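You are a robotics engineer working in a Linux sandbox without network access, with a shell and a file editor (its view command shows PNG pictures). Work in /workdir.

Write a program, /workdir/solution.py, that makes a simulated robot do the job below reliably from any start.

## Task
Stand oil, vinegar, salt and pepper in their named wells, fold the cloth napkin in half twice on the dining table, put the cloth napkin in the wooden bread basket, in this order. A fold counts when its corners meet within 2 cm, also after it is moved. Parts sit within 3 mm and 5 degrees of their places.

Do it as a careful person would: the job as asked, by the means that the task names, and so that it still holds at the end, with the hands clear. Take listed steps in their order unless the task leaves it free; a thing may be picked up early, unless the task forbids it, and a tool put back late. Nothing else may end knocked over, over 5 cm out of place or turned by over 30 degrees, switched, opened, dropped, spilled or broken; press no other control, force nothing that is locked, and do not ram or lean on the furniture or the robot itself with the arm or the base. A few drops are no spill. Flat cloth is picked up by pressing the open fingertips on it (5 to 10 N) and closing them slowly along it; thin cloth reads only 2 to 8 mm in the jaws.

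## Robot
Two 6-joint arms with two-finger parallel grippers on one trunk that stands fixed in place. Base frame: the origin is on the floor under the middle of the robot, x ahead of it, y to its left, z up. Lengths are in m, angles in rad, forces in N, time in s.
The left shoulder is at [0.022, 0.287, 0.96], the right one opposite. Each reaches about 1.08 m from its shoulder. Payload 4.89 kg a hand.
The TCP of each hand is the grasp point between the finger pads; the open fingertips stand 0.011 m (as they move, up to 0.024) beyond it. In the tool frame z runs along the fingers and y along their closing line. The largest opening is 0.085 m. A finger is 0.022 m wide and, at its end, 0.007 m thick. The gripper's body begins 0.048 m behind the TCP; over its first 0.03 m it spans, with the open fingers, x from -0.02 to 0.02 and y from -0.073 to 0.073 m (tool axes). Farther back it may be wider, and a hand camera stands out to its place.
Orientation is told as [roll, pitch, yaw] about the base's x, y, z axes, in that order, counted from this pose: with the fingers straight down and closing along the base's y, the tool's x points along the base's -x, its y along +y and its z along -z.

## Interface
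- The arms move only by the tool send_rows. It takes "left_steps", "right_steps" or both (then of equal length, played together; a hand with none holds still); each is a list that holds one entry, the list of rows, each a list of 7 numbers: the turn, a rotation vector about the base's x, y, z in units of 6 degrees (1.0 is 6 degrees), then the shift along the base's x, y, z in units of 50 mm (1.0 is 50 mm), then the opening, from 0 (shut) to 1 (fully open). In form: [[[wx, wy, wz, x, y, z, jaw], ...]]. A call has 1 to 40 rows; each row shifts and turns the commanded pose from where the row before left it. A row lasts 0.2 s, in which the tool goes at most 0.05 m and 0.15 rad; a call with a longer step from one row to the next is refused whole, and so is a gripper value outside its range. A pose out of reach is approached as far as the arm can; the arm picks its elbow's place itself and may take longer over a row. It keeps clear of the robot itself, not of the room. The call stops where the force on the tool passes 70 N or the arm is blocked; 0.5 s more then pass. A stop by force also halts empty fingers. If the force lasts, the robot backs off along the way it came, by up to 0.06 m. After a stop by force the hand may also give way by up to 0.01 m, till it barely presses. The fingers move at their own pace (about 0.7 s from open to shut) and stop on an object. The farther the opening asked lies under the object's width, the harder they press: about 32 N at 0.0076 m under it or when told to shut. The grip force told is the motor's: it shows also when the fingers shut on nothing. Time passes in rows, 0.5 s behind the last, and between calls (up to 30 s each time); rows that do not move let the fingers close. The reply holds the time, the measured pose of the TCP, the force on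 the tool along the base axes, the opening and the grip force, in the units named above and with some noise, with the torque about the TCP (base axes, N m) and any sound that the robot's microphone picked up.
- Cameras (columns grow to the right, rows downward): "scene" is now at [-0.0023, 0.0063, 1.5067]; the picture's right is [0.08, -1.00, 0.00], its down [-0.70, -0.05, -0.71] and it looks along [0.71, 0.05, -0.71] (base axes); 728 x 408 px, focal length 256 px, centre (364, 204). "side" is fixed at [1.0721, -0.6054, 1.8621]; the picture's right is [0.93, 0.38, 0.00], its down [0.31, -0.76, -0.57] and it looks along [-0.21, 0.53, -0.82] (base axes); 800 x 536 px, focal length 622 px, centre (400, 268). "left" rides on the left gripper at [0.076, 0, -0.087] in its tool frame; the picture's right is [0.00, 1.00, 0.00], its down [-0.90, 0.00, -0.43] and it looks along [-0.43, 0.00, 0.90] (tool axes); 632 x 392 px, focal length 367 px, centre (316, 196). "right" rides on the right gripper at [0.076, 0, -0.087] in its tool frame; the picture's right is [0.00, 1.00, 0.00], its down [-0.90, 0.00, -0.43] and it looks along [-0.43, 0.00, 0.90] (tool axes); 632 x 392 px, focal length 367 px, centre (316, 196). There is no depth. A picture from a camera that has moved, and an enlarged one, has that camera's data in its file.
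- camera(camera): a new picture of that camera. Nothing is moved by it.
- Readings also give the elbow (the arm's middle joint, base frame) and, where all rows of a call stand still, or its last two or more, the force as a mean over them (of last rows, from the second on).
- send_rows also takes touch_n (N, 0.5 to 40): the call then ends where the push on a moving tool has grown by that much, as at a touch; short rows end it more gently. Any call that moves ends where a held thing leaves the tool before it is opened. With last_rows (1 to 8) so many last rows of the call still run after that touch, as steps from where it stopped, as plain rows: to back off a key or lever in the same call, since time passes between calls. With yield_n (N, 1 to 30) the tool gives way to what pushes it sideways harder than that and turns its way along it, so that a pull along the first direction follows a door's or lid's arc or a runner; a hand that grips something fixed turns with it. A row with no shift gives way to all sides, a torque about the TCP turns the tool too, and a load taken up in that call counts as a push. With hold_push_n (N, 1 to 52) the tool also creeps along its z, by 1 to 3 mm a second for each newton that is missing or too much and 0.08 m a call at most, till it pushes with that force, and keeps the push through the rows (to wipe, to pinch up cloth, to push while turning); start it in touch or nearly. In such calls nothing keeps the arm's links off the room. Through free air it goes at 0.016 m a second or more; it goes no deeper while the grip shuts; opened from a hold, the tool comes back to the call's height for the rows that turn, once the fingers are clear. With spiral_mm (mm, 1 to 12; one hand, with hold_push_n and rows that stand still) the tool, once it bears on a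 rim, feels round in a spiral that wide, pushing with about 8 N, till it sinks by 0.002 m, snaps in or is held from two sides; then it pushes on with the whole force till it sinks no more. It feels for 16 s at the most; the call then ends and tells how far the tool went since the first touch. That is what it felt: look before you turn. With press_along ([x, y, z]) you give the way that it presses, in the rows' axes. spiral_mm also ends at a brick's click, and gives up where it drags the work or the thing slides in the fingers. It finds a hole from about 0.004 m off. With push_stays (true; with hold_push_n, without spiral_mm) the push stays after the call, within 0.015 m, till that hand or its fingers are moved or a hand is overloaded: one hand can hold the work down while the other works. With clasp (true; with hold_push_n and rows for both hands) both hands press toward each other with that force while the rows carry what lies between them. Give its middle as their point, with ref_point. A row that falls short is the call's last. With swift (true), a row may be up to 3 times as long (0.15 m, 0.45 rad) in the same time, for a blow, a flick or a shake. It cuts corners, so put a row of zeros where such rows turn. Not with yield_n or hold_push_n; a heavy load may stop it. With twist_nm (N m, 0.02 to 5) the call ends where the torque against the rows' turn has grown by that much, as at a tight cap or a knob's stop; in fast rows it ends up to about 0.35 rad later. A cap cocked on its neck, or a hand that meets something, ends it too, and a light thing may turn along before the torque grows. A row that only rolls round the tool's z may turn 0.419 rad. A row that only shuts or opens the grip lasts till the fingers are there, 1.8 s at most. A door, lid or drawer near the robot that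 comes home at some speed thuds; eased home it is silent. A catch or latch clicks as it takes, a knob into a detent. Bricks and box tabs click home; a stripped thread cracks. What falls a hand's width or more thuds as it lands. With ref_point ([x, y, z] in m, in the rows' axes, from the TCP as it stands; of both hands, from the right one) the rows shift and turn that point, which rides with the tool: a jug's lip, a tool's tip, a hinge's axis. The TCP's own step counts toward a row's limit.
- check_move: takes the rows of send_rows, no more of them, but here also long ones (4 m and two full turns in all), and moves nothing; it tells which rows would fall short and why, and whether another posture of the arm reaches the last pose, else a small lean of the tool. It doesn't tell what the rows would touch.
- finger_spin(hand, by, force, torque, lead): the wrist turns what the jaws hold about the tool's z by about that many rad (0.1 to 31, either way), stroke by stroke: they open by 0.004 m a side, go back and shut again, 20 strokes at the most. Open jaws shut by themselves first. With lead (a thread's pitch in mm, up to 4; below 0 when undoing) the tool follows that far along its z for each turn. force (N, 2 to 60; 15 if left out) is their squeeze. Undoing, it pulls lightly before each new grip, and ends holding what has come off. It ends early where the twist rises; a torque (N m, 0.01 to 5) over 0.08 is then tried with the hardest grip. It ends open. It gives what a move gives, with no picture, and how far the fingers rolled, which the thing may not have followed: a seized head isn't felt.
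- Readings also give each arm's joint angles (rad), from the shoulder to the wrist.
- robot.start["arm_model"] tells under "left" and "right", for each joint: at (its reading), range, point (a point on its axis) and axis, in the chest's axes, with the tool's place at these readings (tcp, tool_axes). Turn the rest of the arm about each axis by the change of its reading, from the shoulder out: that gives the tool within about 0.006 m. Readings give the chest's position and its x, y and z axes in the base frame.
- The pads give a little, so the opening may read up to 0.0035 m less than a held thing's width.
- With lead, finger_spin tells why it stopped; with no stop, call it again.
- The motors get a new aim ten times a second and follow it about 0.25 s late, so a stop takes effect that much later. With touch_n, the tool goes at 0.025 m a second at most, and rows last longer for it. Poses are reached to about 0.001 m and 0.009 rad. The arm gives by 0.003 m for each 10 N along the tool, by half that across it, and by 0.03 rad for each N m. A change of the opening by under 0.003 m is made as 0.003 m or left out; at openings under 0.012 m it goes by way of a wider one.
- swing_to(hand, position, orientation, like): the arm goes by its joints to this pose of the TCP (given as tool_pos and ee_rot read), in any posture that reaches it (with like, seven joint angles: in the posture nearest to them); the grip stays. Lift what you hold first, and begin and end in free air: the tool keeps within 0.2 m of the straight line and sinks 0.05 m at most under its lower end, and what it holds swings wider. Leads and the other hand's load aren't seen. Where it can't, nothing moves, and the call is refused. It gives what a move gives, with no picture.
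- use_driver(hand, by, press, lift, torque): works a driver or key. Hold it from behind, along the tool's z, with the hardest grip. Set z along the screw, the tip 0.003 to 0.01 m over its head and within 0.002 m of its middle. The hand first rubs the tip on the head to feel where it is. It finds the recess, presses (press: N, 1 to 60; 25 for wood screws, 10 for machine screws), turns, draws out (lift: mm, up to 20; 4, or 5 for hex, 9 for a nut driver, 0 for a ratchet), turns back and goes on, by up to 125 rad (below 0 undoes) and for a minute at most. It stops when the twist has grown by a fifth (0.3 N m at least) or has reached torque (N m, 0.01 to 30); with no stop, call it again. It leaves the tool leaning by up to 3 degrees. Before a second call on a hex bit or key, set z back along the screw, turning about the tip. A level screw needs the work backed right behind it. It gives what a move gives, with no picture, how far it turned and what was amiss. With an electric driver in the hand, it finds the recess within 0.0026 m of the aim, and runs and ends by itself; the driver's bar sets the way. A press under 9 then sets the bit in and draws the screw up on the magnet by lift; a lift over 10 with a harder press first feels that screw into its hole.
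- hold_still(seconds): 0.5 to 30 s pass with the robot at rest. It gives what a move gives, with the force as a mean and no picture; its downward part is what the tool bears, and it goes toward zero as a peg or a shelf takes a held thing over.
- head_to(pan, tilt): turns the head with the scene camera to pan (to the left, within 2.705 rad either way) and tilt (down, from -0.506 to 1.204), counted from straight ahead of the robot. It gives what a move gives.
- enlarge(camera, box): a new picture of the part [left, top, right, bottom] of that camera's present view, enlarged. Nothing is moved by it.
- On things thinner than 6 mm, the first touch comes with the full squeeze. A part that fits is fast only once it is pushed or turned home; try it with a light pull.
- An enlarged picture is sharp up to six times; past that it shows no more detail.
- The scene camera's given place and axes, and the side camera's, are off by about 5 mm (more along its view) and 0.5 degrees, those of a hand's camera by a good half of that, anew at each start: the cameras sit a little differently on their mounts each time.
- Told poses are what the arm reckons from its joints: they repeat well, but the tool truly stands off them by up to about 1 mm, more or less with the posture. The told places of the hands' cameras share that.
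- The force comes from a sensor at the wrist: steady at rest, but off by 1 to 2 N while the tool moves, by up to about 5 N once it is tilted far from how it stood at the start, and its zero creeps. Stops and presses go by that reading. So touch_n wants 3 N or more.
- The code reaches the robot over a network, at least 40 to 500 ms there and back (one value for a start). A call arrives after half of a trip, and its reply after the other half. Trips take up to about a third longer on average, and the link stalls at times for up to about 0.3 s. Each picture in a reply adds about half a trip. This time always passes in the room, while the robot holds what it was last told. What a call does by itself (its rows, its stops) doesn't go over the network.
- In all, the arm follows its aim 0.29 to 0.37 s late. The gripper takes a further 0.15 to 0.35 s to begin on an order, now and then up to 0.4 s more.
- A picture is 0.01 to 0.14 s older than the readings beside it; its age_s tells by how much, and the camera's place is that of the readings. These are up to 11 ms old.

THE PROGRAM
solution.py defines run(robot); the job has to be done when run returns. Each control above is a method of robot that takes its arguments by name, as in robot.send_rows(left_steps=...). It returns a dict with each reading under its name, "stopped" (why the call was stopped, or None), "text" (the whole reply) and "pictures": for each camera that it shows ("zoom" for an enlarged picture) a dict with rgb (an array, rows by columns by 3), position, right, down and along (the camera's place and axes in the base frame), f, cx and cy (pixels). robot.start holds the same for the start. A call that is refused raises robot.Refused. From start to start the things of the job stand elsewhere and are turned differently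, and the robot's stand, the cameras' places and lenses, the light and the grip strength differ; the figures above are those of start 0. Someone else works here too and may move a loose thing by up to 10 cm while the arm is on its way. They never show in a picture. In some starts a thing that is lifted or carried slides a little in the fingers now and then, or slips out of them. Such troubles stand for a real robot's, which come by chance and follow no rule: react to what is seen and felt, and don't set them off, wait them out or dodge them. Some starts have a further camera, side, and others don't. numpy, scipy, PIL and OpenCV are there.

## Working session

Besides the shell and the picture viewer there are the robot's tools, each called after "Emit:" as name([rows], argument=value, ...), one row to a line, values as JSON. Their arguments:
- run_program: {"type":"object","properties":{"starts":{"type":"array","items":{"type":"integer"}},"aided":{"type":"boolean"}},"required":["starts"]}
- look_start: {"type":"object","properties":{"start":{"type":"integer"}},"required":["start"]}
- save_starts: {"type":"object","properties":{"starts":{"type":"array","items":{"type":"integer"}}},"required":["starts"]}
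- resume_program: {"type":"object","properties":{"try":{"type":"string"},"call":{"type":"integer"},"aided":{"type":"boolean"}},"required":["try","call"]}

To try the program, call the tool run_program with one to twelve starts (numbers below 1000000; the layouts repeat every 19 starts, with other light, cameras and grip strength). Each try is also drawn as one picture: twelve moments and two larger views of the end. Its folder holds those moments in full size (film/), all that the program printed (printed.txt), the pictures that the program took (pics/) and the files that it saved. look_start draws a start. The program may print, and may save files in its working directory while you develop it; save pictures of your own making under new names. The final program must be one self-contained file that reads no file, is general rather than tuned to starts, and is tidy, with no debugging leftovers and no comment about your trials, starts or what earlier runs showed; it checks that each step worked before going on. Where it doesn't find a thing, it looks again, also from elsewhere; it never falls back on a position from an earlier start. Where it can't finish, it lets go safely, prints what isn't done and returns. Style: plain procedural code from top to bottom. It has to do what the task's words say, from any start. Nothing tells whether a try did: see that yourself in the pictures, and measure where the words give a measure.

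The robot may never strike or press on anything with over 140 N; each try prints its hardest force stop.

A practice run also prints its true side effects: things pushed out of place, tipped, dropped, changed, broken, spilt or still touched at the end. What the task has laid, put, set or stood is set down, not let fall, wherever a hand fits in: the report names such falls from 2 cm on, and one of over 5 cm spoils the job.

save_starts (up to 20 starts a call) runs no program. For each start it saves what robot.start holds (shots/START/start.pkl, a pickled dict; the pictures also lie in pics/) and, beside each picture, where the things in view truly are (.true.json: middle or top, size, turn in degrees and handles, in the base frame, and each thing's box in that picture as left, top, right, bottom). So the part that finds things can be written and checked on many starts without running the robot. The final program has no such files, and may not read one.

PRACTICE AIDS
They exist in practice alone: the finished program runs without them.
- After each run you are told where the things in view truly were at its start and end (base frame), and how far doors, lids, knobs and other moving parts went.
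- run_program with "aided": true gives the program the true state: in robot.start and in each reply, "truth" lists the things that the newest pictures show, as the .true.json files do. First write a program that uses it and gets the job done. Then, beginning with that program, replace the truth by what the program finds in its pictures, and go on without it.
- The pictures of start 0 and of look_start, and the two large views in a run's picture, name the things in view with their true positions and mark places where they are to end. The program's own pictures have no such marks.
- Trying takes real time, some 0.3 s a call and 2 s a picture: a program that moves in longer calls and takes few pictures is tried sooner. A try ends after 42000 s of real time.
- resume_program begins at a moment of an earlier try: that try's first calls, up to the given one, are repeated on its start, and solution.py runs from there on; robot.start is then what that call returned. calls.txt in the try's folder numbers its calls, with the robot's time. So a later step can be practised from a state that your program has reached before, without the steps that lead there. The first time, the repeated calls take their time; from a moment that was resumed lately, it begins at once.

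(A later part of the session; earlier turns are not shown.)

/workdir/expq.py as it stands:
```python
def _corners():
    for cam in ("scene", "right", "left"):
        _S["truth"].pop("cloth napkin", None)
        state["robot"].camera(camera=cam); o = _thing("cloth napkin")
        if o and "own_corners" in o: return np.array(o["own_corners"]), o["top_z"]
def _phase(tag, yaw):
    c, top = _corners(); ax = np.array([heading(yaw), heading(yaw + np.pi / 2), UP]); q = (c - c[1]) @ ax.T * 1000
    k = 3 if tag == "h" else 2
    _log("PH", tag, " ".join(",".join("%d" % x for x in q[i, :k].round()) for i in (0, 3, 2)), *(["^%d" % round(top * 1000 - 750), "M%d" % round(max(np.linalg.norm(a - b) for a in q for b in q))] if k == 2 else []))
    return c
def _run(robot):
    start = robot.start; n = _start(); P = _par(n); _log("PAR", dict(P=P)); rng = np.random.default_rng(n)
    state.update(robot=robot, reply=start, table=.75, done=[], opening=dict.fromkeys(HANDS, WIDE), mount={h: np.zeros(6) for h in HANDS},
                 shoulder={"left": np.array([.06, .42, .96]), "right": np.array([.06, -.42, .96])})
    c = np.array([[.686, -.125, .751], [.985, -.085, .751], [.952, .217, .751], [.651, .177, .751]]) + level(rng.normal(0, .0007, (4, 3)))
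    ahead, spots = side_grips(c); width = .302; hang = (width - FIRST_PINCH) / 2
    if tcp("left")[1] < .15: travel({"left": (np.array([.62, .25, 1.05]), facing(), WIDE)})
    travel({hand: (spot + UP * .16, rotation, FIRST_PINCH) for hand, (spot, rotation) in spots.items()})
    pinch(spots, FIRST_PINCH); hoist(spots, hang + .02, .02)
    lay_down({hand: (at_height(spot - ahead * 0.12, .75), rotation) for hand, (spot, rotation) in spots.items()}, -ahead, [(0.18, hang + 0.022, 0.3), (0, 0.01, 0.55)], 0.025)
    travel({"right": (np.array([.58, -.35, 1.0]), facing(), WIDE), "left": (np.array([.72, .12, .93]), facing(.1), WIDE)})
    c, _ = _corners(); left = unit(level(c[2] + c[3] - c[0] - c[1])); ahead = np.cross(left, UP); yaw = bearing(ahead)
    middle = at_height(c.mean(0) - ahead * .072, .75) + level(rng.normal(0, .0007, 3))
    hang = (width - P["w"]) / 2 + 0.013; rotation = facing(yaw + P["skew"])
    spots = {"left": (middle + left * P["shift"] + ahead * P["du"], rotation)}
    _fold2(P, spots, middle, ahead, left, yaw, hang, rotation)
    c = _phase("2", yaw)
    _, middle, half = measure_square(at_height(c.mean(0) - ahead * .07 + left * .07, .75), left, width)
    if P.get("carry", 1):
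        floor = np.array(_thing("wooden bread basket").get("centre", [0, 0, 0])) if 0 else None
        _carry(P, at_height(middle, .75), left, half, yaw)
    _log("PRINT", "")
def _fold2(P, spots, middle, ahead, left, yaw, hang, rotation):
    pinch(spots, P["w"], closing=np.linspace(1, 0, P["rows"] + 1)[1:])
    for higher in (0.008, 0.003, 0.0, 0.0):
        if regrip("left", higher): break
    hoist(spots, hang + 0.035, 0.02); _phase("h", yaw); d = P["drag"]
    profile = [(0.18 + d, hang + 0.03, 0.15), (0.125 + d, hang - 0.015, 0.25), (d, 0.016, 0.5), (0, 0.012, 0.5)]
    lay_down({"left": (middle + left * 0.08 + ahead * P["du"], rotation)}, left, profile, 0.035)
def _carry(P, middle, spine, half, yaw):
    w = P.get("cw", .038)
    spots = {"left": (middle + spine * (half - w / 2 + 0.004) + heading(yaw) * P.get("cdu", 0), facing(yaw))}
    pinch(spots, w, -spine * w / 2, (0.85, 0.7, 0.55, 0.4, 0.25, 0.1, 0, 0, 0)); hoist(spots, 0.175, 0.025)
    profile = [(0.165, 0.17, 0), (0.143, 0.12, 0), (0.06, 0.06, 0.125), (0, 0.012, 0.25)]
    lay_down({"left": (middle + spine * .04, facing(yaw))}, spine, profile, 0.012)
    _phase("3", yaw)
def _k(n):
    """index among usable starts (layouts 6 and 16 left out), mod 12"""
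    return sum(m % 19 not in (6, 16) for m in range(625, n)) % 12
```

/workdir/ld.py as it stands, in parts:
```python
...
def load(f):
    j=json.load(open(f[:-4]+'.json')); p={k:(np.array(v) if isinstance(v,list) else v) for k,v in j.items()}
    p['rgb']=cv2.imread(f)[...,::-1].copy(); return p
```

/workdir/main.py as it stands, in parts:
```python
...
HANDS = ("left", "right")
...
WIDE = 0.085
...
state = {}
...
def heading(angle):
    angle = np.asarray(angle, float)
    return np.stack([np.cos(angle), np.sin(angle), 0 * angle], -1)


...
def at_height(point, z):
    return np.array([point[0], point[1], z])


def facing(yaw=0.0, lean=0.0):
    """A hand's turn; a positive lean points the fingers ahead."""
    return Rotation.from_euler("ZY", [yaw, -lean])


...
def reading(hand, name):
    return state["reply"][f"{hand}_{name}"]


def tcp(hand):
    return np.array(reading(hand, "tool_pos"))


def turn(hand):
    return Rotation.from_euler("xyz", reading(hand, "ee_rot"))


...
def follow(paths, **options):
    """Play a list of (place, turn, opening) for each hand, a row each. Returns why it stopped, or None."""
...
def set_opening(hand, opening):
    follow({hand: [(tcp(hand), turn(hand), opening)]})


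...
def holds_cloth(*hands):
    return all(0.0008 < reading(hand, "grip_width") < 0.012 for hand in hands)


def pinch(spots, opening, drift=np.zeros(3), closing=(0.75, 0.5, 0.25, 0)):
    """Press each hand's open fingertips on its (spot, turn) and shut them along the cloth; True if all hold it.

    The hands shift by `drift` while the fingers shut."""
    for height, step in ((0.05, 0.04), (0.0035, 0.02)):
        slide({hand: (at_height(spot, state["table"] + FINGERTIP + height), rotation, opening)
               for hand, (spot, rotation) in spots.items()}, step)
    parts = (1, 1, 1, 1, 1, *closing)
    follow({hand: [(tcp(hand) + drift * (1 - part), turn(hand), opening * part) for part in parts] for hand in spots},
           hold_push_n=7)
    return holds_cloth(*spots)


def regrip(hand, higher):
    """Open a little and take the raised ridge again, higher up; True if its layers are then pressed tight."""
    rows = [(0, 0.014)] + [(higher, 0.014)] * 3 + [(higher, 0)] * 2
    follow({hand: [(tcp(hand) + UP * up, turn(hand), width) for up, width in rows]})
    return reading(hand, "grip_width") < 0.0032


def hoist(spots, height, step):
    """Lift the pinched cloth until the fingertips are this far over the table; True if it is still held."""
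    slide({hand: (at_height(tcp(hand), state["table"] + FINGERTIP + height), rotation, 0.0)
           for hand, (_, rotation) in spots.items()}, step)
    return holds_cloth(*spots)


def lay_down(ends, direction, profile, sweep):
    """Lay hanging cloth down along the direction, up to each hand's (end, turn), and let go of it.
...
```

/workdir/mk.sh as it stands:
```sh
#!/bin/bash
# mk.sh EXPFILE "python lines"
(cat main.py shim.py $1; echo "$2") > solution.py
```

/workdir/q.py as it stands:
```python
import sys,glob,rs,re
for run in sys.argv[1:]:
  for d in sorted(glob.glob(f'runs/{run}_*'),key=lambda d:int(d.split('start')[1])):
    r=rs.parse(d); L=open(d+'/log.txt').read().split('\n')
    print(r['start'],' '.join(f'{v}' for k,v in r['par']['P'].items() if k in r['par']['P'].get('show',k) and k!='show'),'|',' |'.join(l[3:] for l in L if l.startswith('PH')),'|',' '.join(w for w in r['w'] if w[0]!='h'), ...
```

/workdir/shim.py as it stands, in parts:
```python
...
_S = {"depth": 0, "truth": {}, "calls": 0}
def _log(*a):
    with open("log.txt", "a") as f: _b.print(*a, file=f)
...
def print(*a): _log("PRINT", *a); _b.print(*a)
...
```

View /workdir/my/a.png

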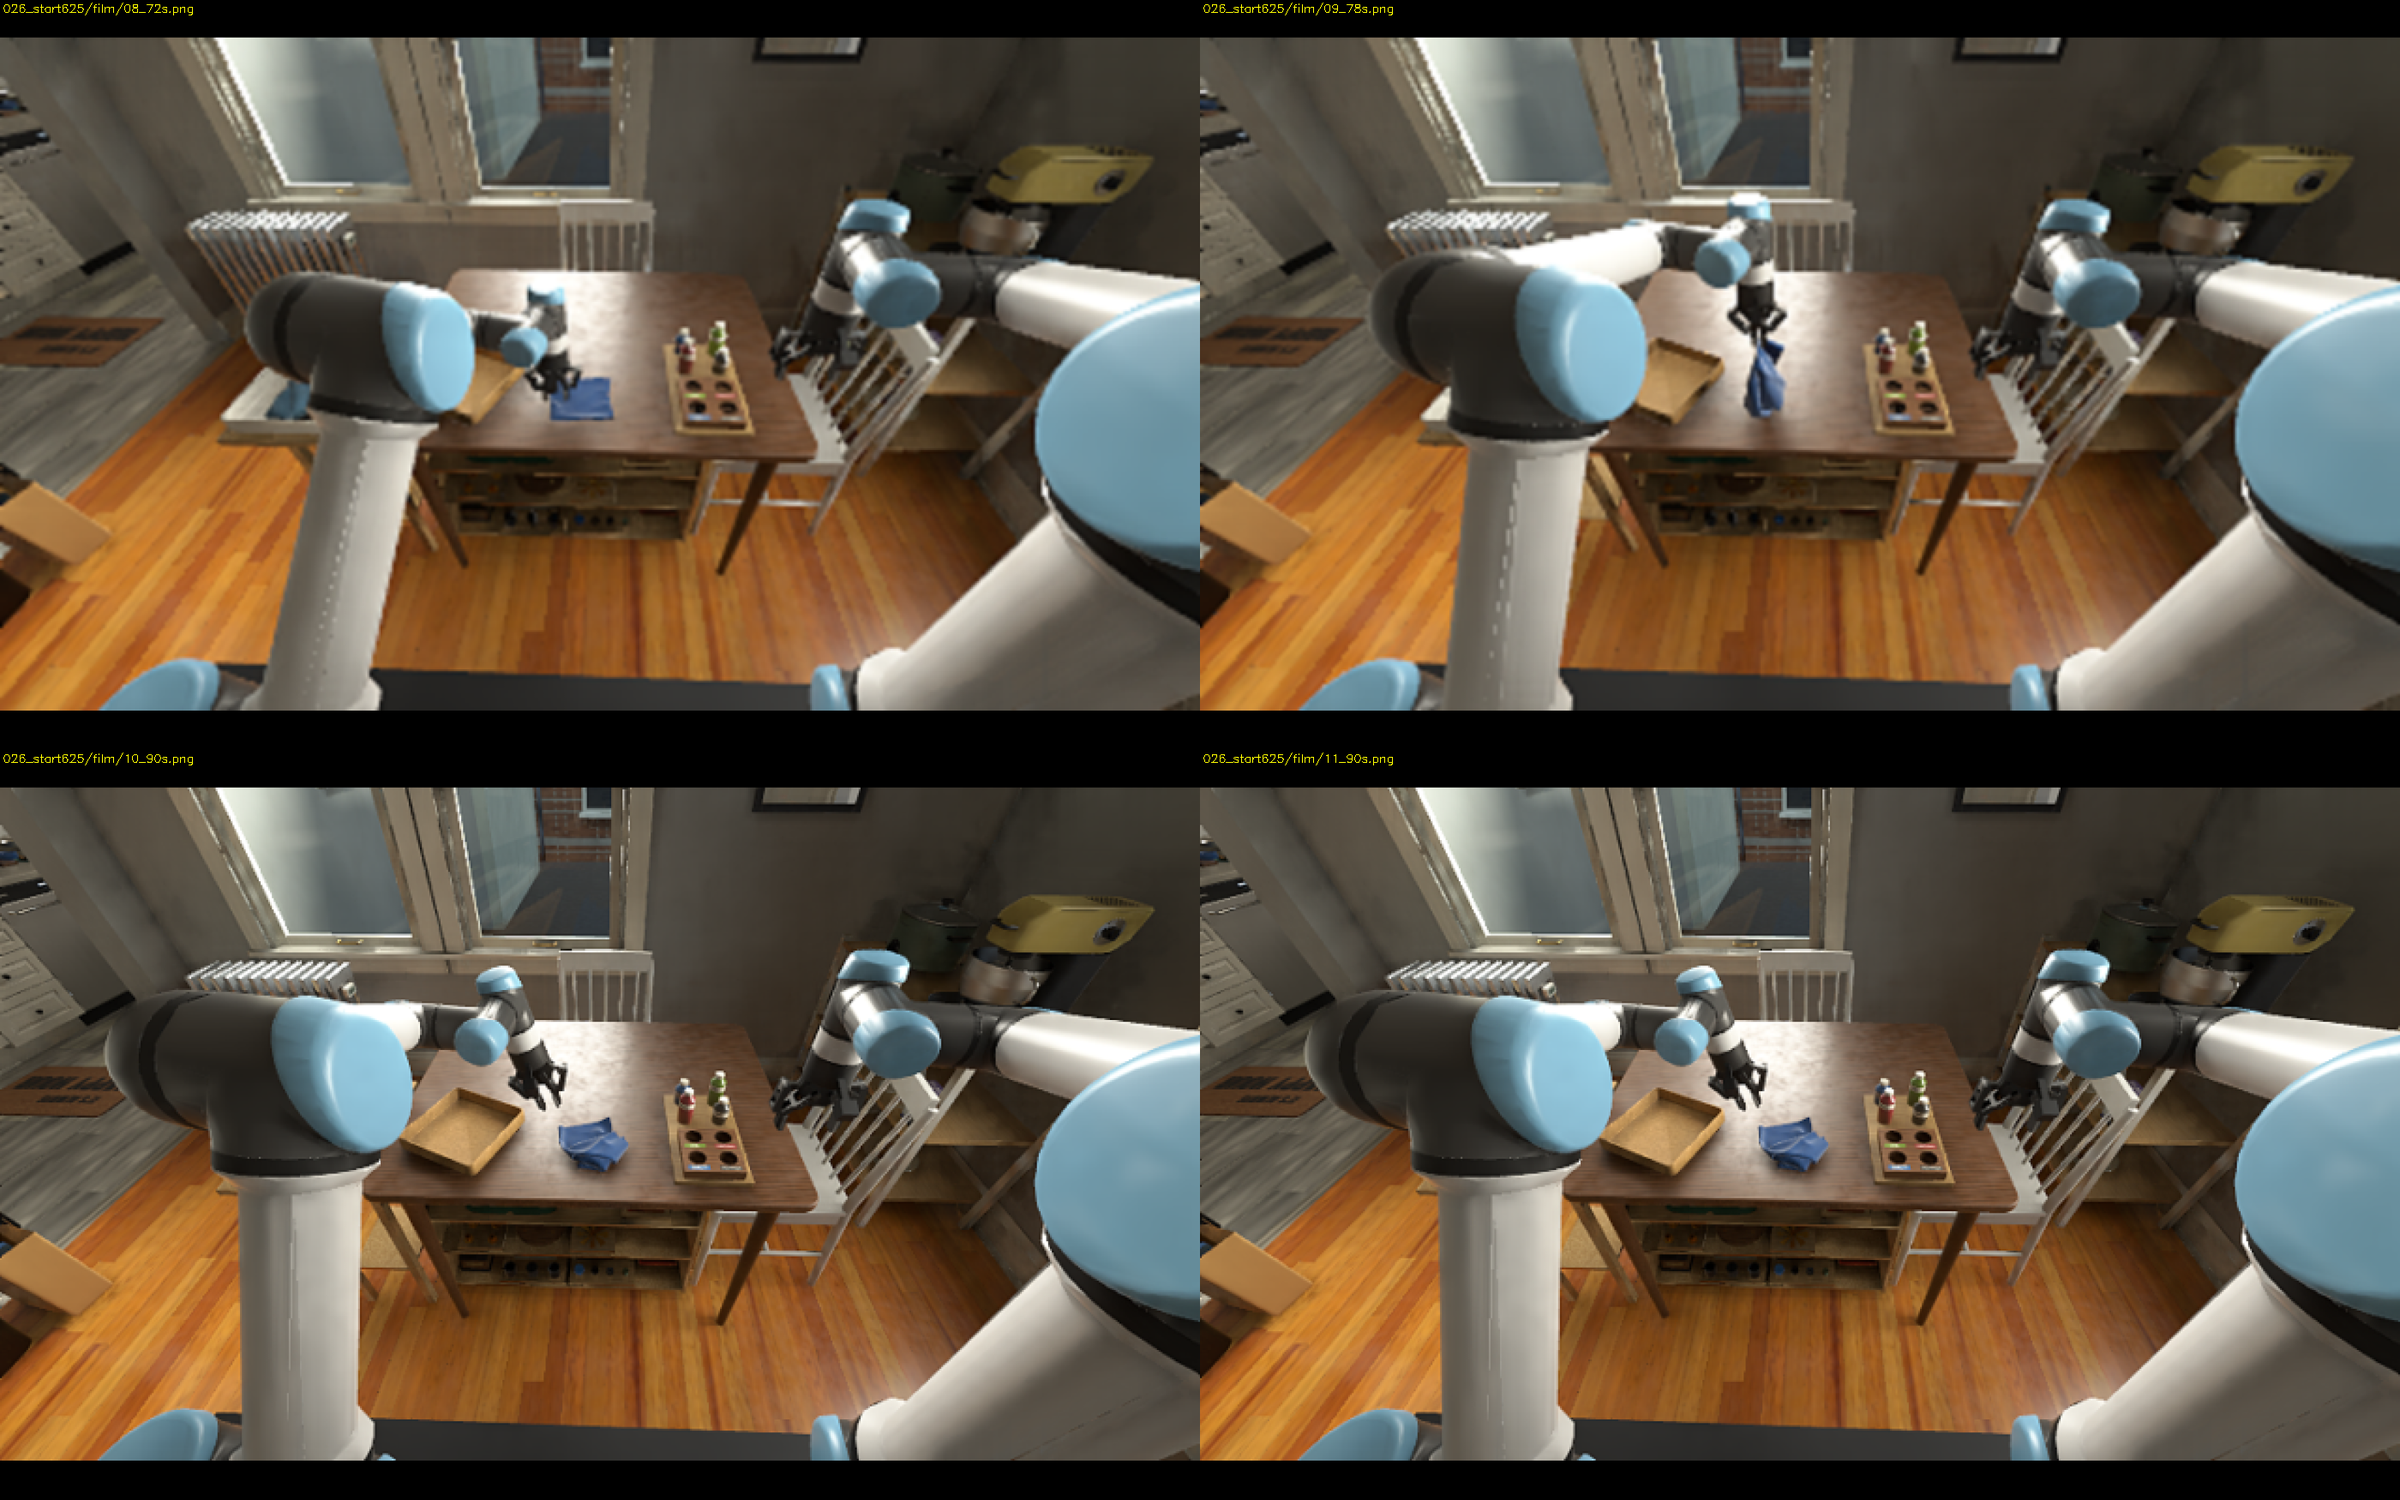

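```bash
cd /workdir && cat > expg.py <<'EOF'
def _init(robot, opening=0.0):
    state.update(robot=robot, reply=robot.start, table=.75, done=[], opening={"left": opening, "right": WIDE}, mount={h: np.zeros(6) for h in HANDS},
                 shoulder={"left": np.array([.06, .42, .96]), "right": np.array([.06, -.42, .96])})
def _w(tag): _b.print(tag, reading("left", "grip_width"), reading("left", "grasp_force"), reading("left", "force")[2], end=" | ")
def _run(robot):
    _init(robot); _w("start")
    for ask in (0.004, 0.0, 0.006, 0.0, 0.009, 0.0, 0.012, 0.0):
        set_opening("left", ask); _w(ask)
EOF
./mk.sh expg.py ''
```

```text
(no output)
```

Emit:
resume_program(try="026_start625", call=28, aided=true)

```text
start 625: the program ran to its end; ended at 102 s after 8 calls; force stops 0; side effects: napkin is still touched; picture: runs/027_start625/film.png
truly, at the start (base frame, m): oil cruet middle [0.925, -0.285, 0.816], turned 0.0 degrees; vinegar cruet middle [0.85, -0.195, 0.816], turned 0.0 degrees; salt cellar middle [0.925, -0.195, 0.803], turned 0.0 degrees; pepper pot middle [0.85, -0.285, 0.803], turned 0.0 degrees; cloth napkin middle [0.821, 0.051, 0.751], its own corners [[0.686, -0.125, 0.751], [0.985, -0.085, 0.751], [0.952, 0.217, 0.751], [0.651, 0.177, 0.751]], 100% lying open; dining table top [1.0, 0.05, 0.75], turned 0.0 degrees; wooden bread basket top [0.799, 0.374, 0.754], turned -114.0 degrees; cruet stand middle [0.72, -0.24, 0.779], turned -90.0 degrees; cruet board middle [0.8, -0.24, 0.758], turned -90.0 degrees; wooden bread basket middle [0.799, 0.374, 0.77], turned -114.0 degrees
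truly, at the end (base frame, m): oil cruet middle [0.925, -0.285, 0.816], turned 0.0 degrees; vinegar cruet middle [0.85, -0.195, 0.816], turned 0.0 degrees; salt cellar middle [0.925, -0.195, 0.803], turned 0.0 degrees; pepper pot middle [0.85, -0.285, 0.803], turned 0.0 degrees; cloth napkin middle [0.75, 0.068, 0.754], its own corners [[0.827, -0.007, 0.751], [0.822, 0.0, 0.755], [0.834, 0.007, 0.751], [0.829, 0.003, 0.751]], 24% lying open; dining table top [1.0, 0.05, 0.75], turned 0.0 degrees; wooden bread basket top [0.799, 0.374, 0.754], turned -114.0 degrees; wooden bread basket middle [0.799, 0.374, 0.77], turned -114.0 degrees; cruet stand middle [0.72, -0.24, 0.779], turned -90.0 degrees; cruet board middle [0.8, -0.24, 0.758], turned -90.0 degrees; green mailer right front ear middle [0.824, 0.19, 0.421], turned to -0.0 degrees (shut 90.0, open 0.0); green mailer front wall middle [0.823, 0.305, 0.421], turned to 0.0 degrees (shut 90.0, open 0.0); maple fudge box middle [0.822, -0.115, 0.444], turned -90.0 degrees; presents board middle [0.91, -0.115, 0.428], turned -90.0 degrees
truly, parts that move: green mailer right front ear turns from 90 (shut) to 0 (open) degrees: -0 at the start, -0 to -0 on the way, -0 at the end; green mailer front wall turns from 90 (shut) to 0 (open) degrees: 0 at the start, 0 to 0 on the way, 0 at the end; green mailer left front ear turns from 90 (shut) to 0 (open) degrees: -0 at the start, -0 to -0 on the way, -0 at the end
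start 0.0068 8.9 6.9 | 0.004 0.0065 7.7 0.8 | 0.0 0.0065 7.7 0.8 | 0.006 0.0065 7.5 0.8 | 0.0 0.0065 7.9 1.4 | 0.009 0.0087 0.1 1.7 | 0.0 0.0027 38.8 2.1 | 0.012 0.0118 0.0 1.2 | 0.0 0.0046 10.9 2.4 |
```

```bash
cd /workdir
python3 - <<'EOF'
import json,glob
t=json.load(open(glob.glob('shots/0/**/*scene*.true.json',recursive=True)[0]))
for o in (t['things'] if isinstance(t,dict) else t):
    if 'basket' in o['name']: print(o)
s=open('main.py').read()
def rep(a,b):
    global s
    assert s.count(a)==1,(s.count(a),a)
    s=s.replace(a,b)
rep('''           hold_push_n=7)
    return holds_cloth(*spots)
''','''           hold_push_n=7)
    for hand in spots:
        tighten(hand)
    return holds_cloth(*spots)
''')
rep('''def pinch(spots''','''def tighten(hand):
    """The fingers stop early on a soft wad of cloth: ease them and shut them again until they squeeze it."""
    for _ in range(4):
        if reading(hand, "grasp_force") < 22:
            eased = max(reading(hand, "grip_width") + 0.0022, 0.006)
            follow({hand: [(tcp(hand), turn(hand), opening) for opening in (eased, 0.0)]})


def pinch(spots''')
open('main.py','w').write(s)
s=open('expq.py').read()
i=s.index('def _fold2'); j=s.index('def _k(')
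s=s[:i]+'''def _fold2(P, spots, middle, ahead, left, yaw, hang, rotation):
    pinch(spots, P["w"], closing=np.linspace(1, 0, P["rows"] + 1)[1:])
    if P["up"]: regrip("left", P["up"]); tighten("left")
    hang += P["up"] - .008
    hoist(spots, hang + 0.035, 0.02); _phase("h", yaw); d = P["drag"]
    profile = [(0.18 + d, hang + 0.03, 0.15), (0.125 + d, hang - 0.015, 0.25), (d, 0.016, 0.5), (0, 0.012, 0.5)]
    lay_down({"left": (middle + left * 0.08 + ahead * P["du"], rotation)}, left, profile, 0.035)
def _carry(P, middle, spine, half, yaw):
    w = P.get("cw", .038)
    spots = {"left": (middle + spine * (half - w / 2 + 0.004) + heading(yaw) * P.get("cdu", 0), facing(yaw))}
    pinch(spots, w, -spine * w / 2, (0.85, 0.7, 0.55, 0.4, 0.25, 0.1, 0, 0, 0)); hoist(spots, 0.175, 0.025)
    floor, yaw = _S["basket"]; spine = heading(yaw + np.pi / 2)
    profile = [(0.165, 0.17, 0), (0.143, 0.12, 0), (0.06, 0.06, 0.125), (0, 0.012, 0.25)]
    lay_down({"left": (floor + spine * .04, facing(yaw))}, spine, profile, 0.012)
    _phase("3", yaw)
def _tight(hand, _f=tighten):
    a = reading(hand, "grip_width"); n = _S["calls"]; _f(hand)
    _log("TI", "%.1f" % (a * 1000) + (">%.1f" % (reading(hand, "grip_width") * 1000) + "'" * (_S["calls"] - n - 1) if _S["calls"] > n else "") + ("!" if reading(hand, "grasp_force") < 22 else ""))
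tighten = _tight
'''+s[j:]
s=s.replace('''    c = np.array([[.686''','''    _corners(); o = [o for o in state["robot"].camera(camera="scene")["truth"] if "basket" in o["name"]][0]
    _S["basket"] = (at_height(o.get("centre", o.get("top")), .754), np.radians((o["turn"] + 45) % 90 - 45))
    c = np.array([[.686''')
open('expq.py','w').write(s)
s=open('q.py').read()
s=s.replace("' '.join(w for w in r['w'] if w[0]!='h')","' '.join(l[3:] for l in L if l.startswith('TI'))")
open('q.py','w').write(s)
EOF
grep -n "truth" dev.py | head -5
```

```text
{'name': 'wooden bread basket', 'top': [0.824, 0.378, 0.754], 'size': [0.214, 0.214], 'yaw': -54.0}
{'name': 'wooden bread basket', 'centre': [0.824, 0.378, 0.77], 'size': [0.23, 0.23, 0.04], 'yaw': -54.0, 'tilt': 0, 'foot_top_z': [0.75, 0.79], 'box': [259, 161, 328, 213]}
44:    r=S['robot'].camera(camera=c); S['truth']=r.get('truth'); return r['pictures'][c]
53:    r=S['robot'].enlarge(camera=c,box=[int(max(0,u-s*1.5)),int(max(0,v-s)),int(min(W,u+s*1.5)),int(min(H,v+s))]); S['truth']=r.get('truth')
56:    t=S.get('truth') or S['robot'].start['truth']
```

```bash
cd /workdir && python3 - <<'EOF'
s=open('expq.py').read()
a=s.index('    _corners(); o = [o'); b=s.index('    c = np.array([[.686')
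s=s[:a]+'''    t = start["truth"]; o = [o for o in (t["things"] if isinstance(t, dict) else t) if "basket" in o["name"]][0]
    _S["basket"] = (at_height(o.get("centre", o.get("top")), .754), np.radians((o["yaw"] + 45) % 90 - 45))
'''+s[b:]
open('expq.py','w').write(s)
EOF
./mk.sh expq.py '
def _par(n):
    k = _k(n)
    return dict(du=0, up=(0, .008)[k // 6], cw=(.03, .04)[k % 2], rows=(4, 2, 3)[k // 2 % 3], w=.065, skew=.025, shift=-.006, drag=.06, show="up cw rows")
'; python3 -c "import solution"; sed -i 's/if k in r\[.par.\]\[.P.\].get(.show.,k) and/if k in r["par"]["P"].get("show",k).split() and/' q.py
```

```text
(no output)
```

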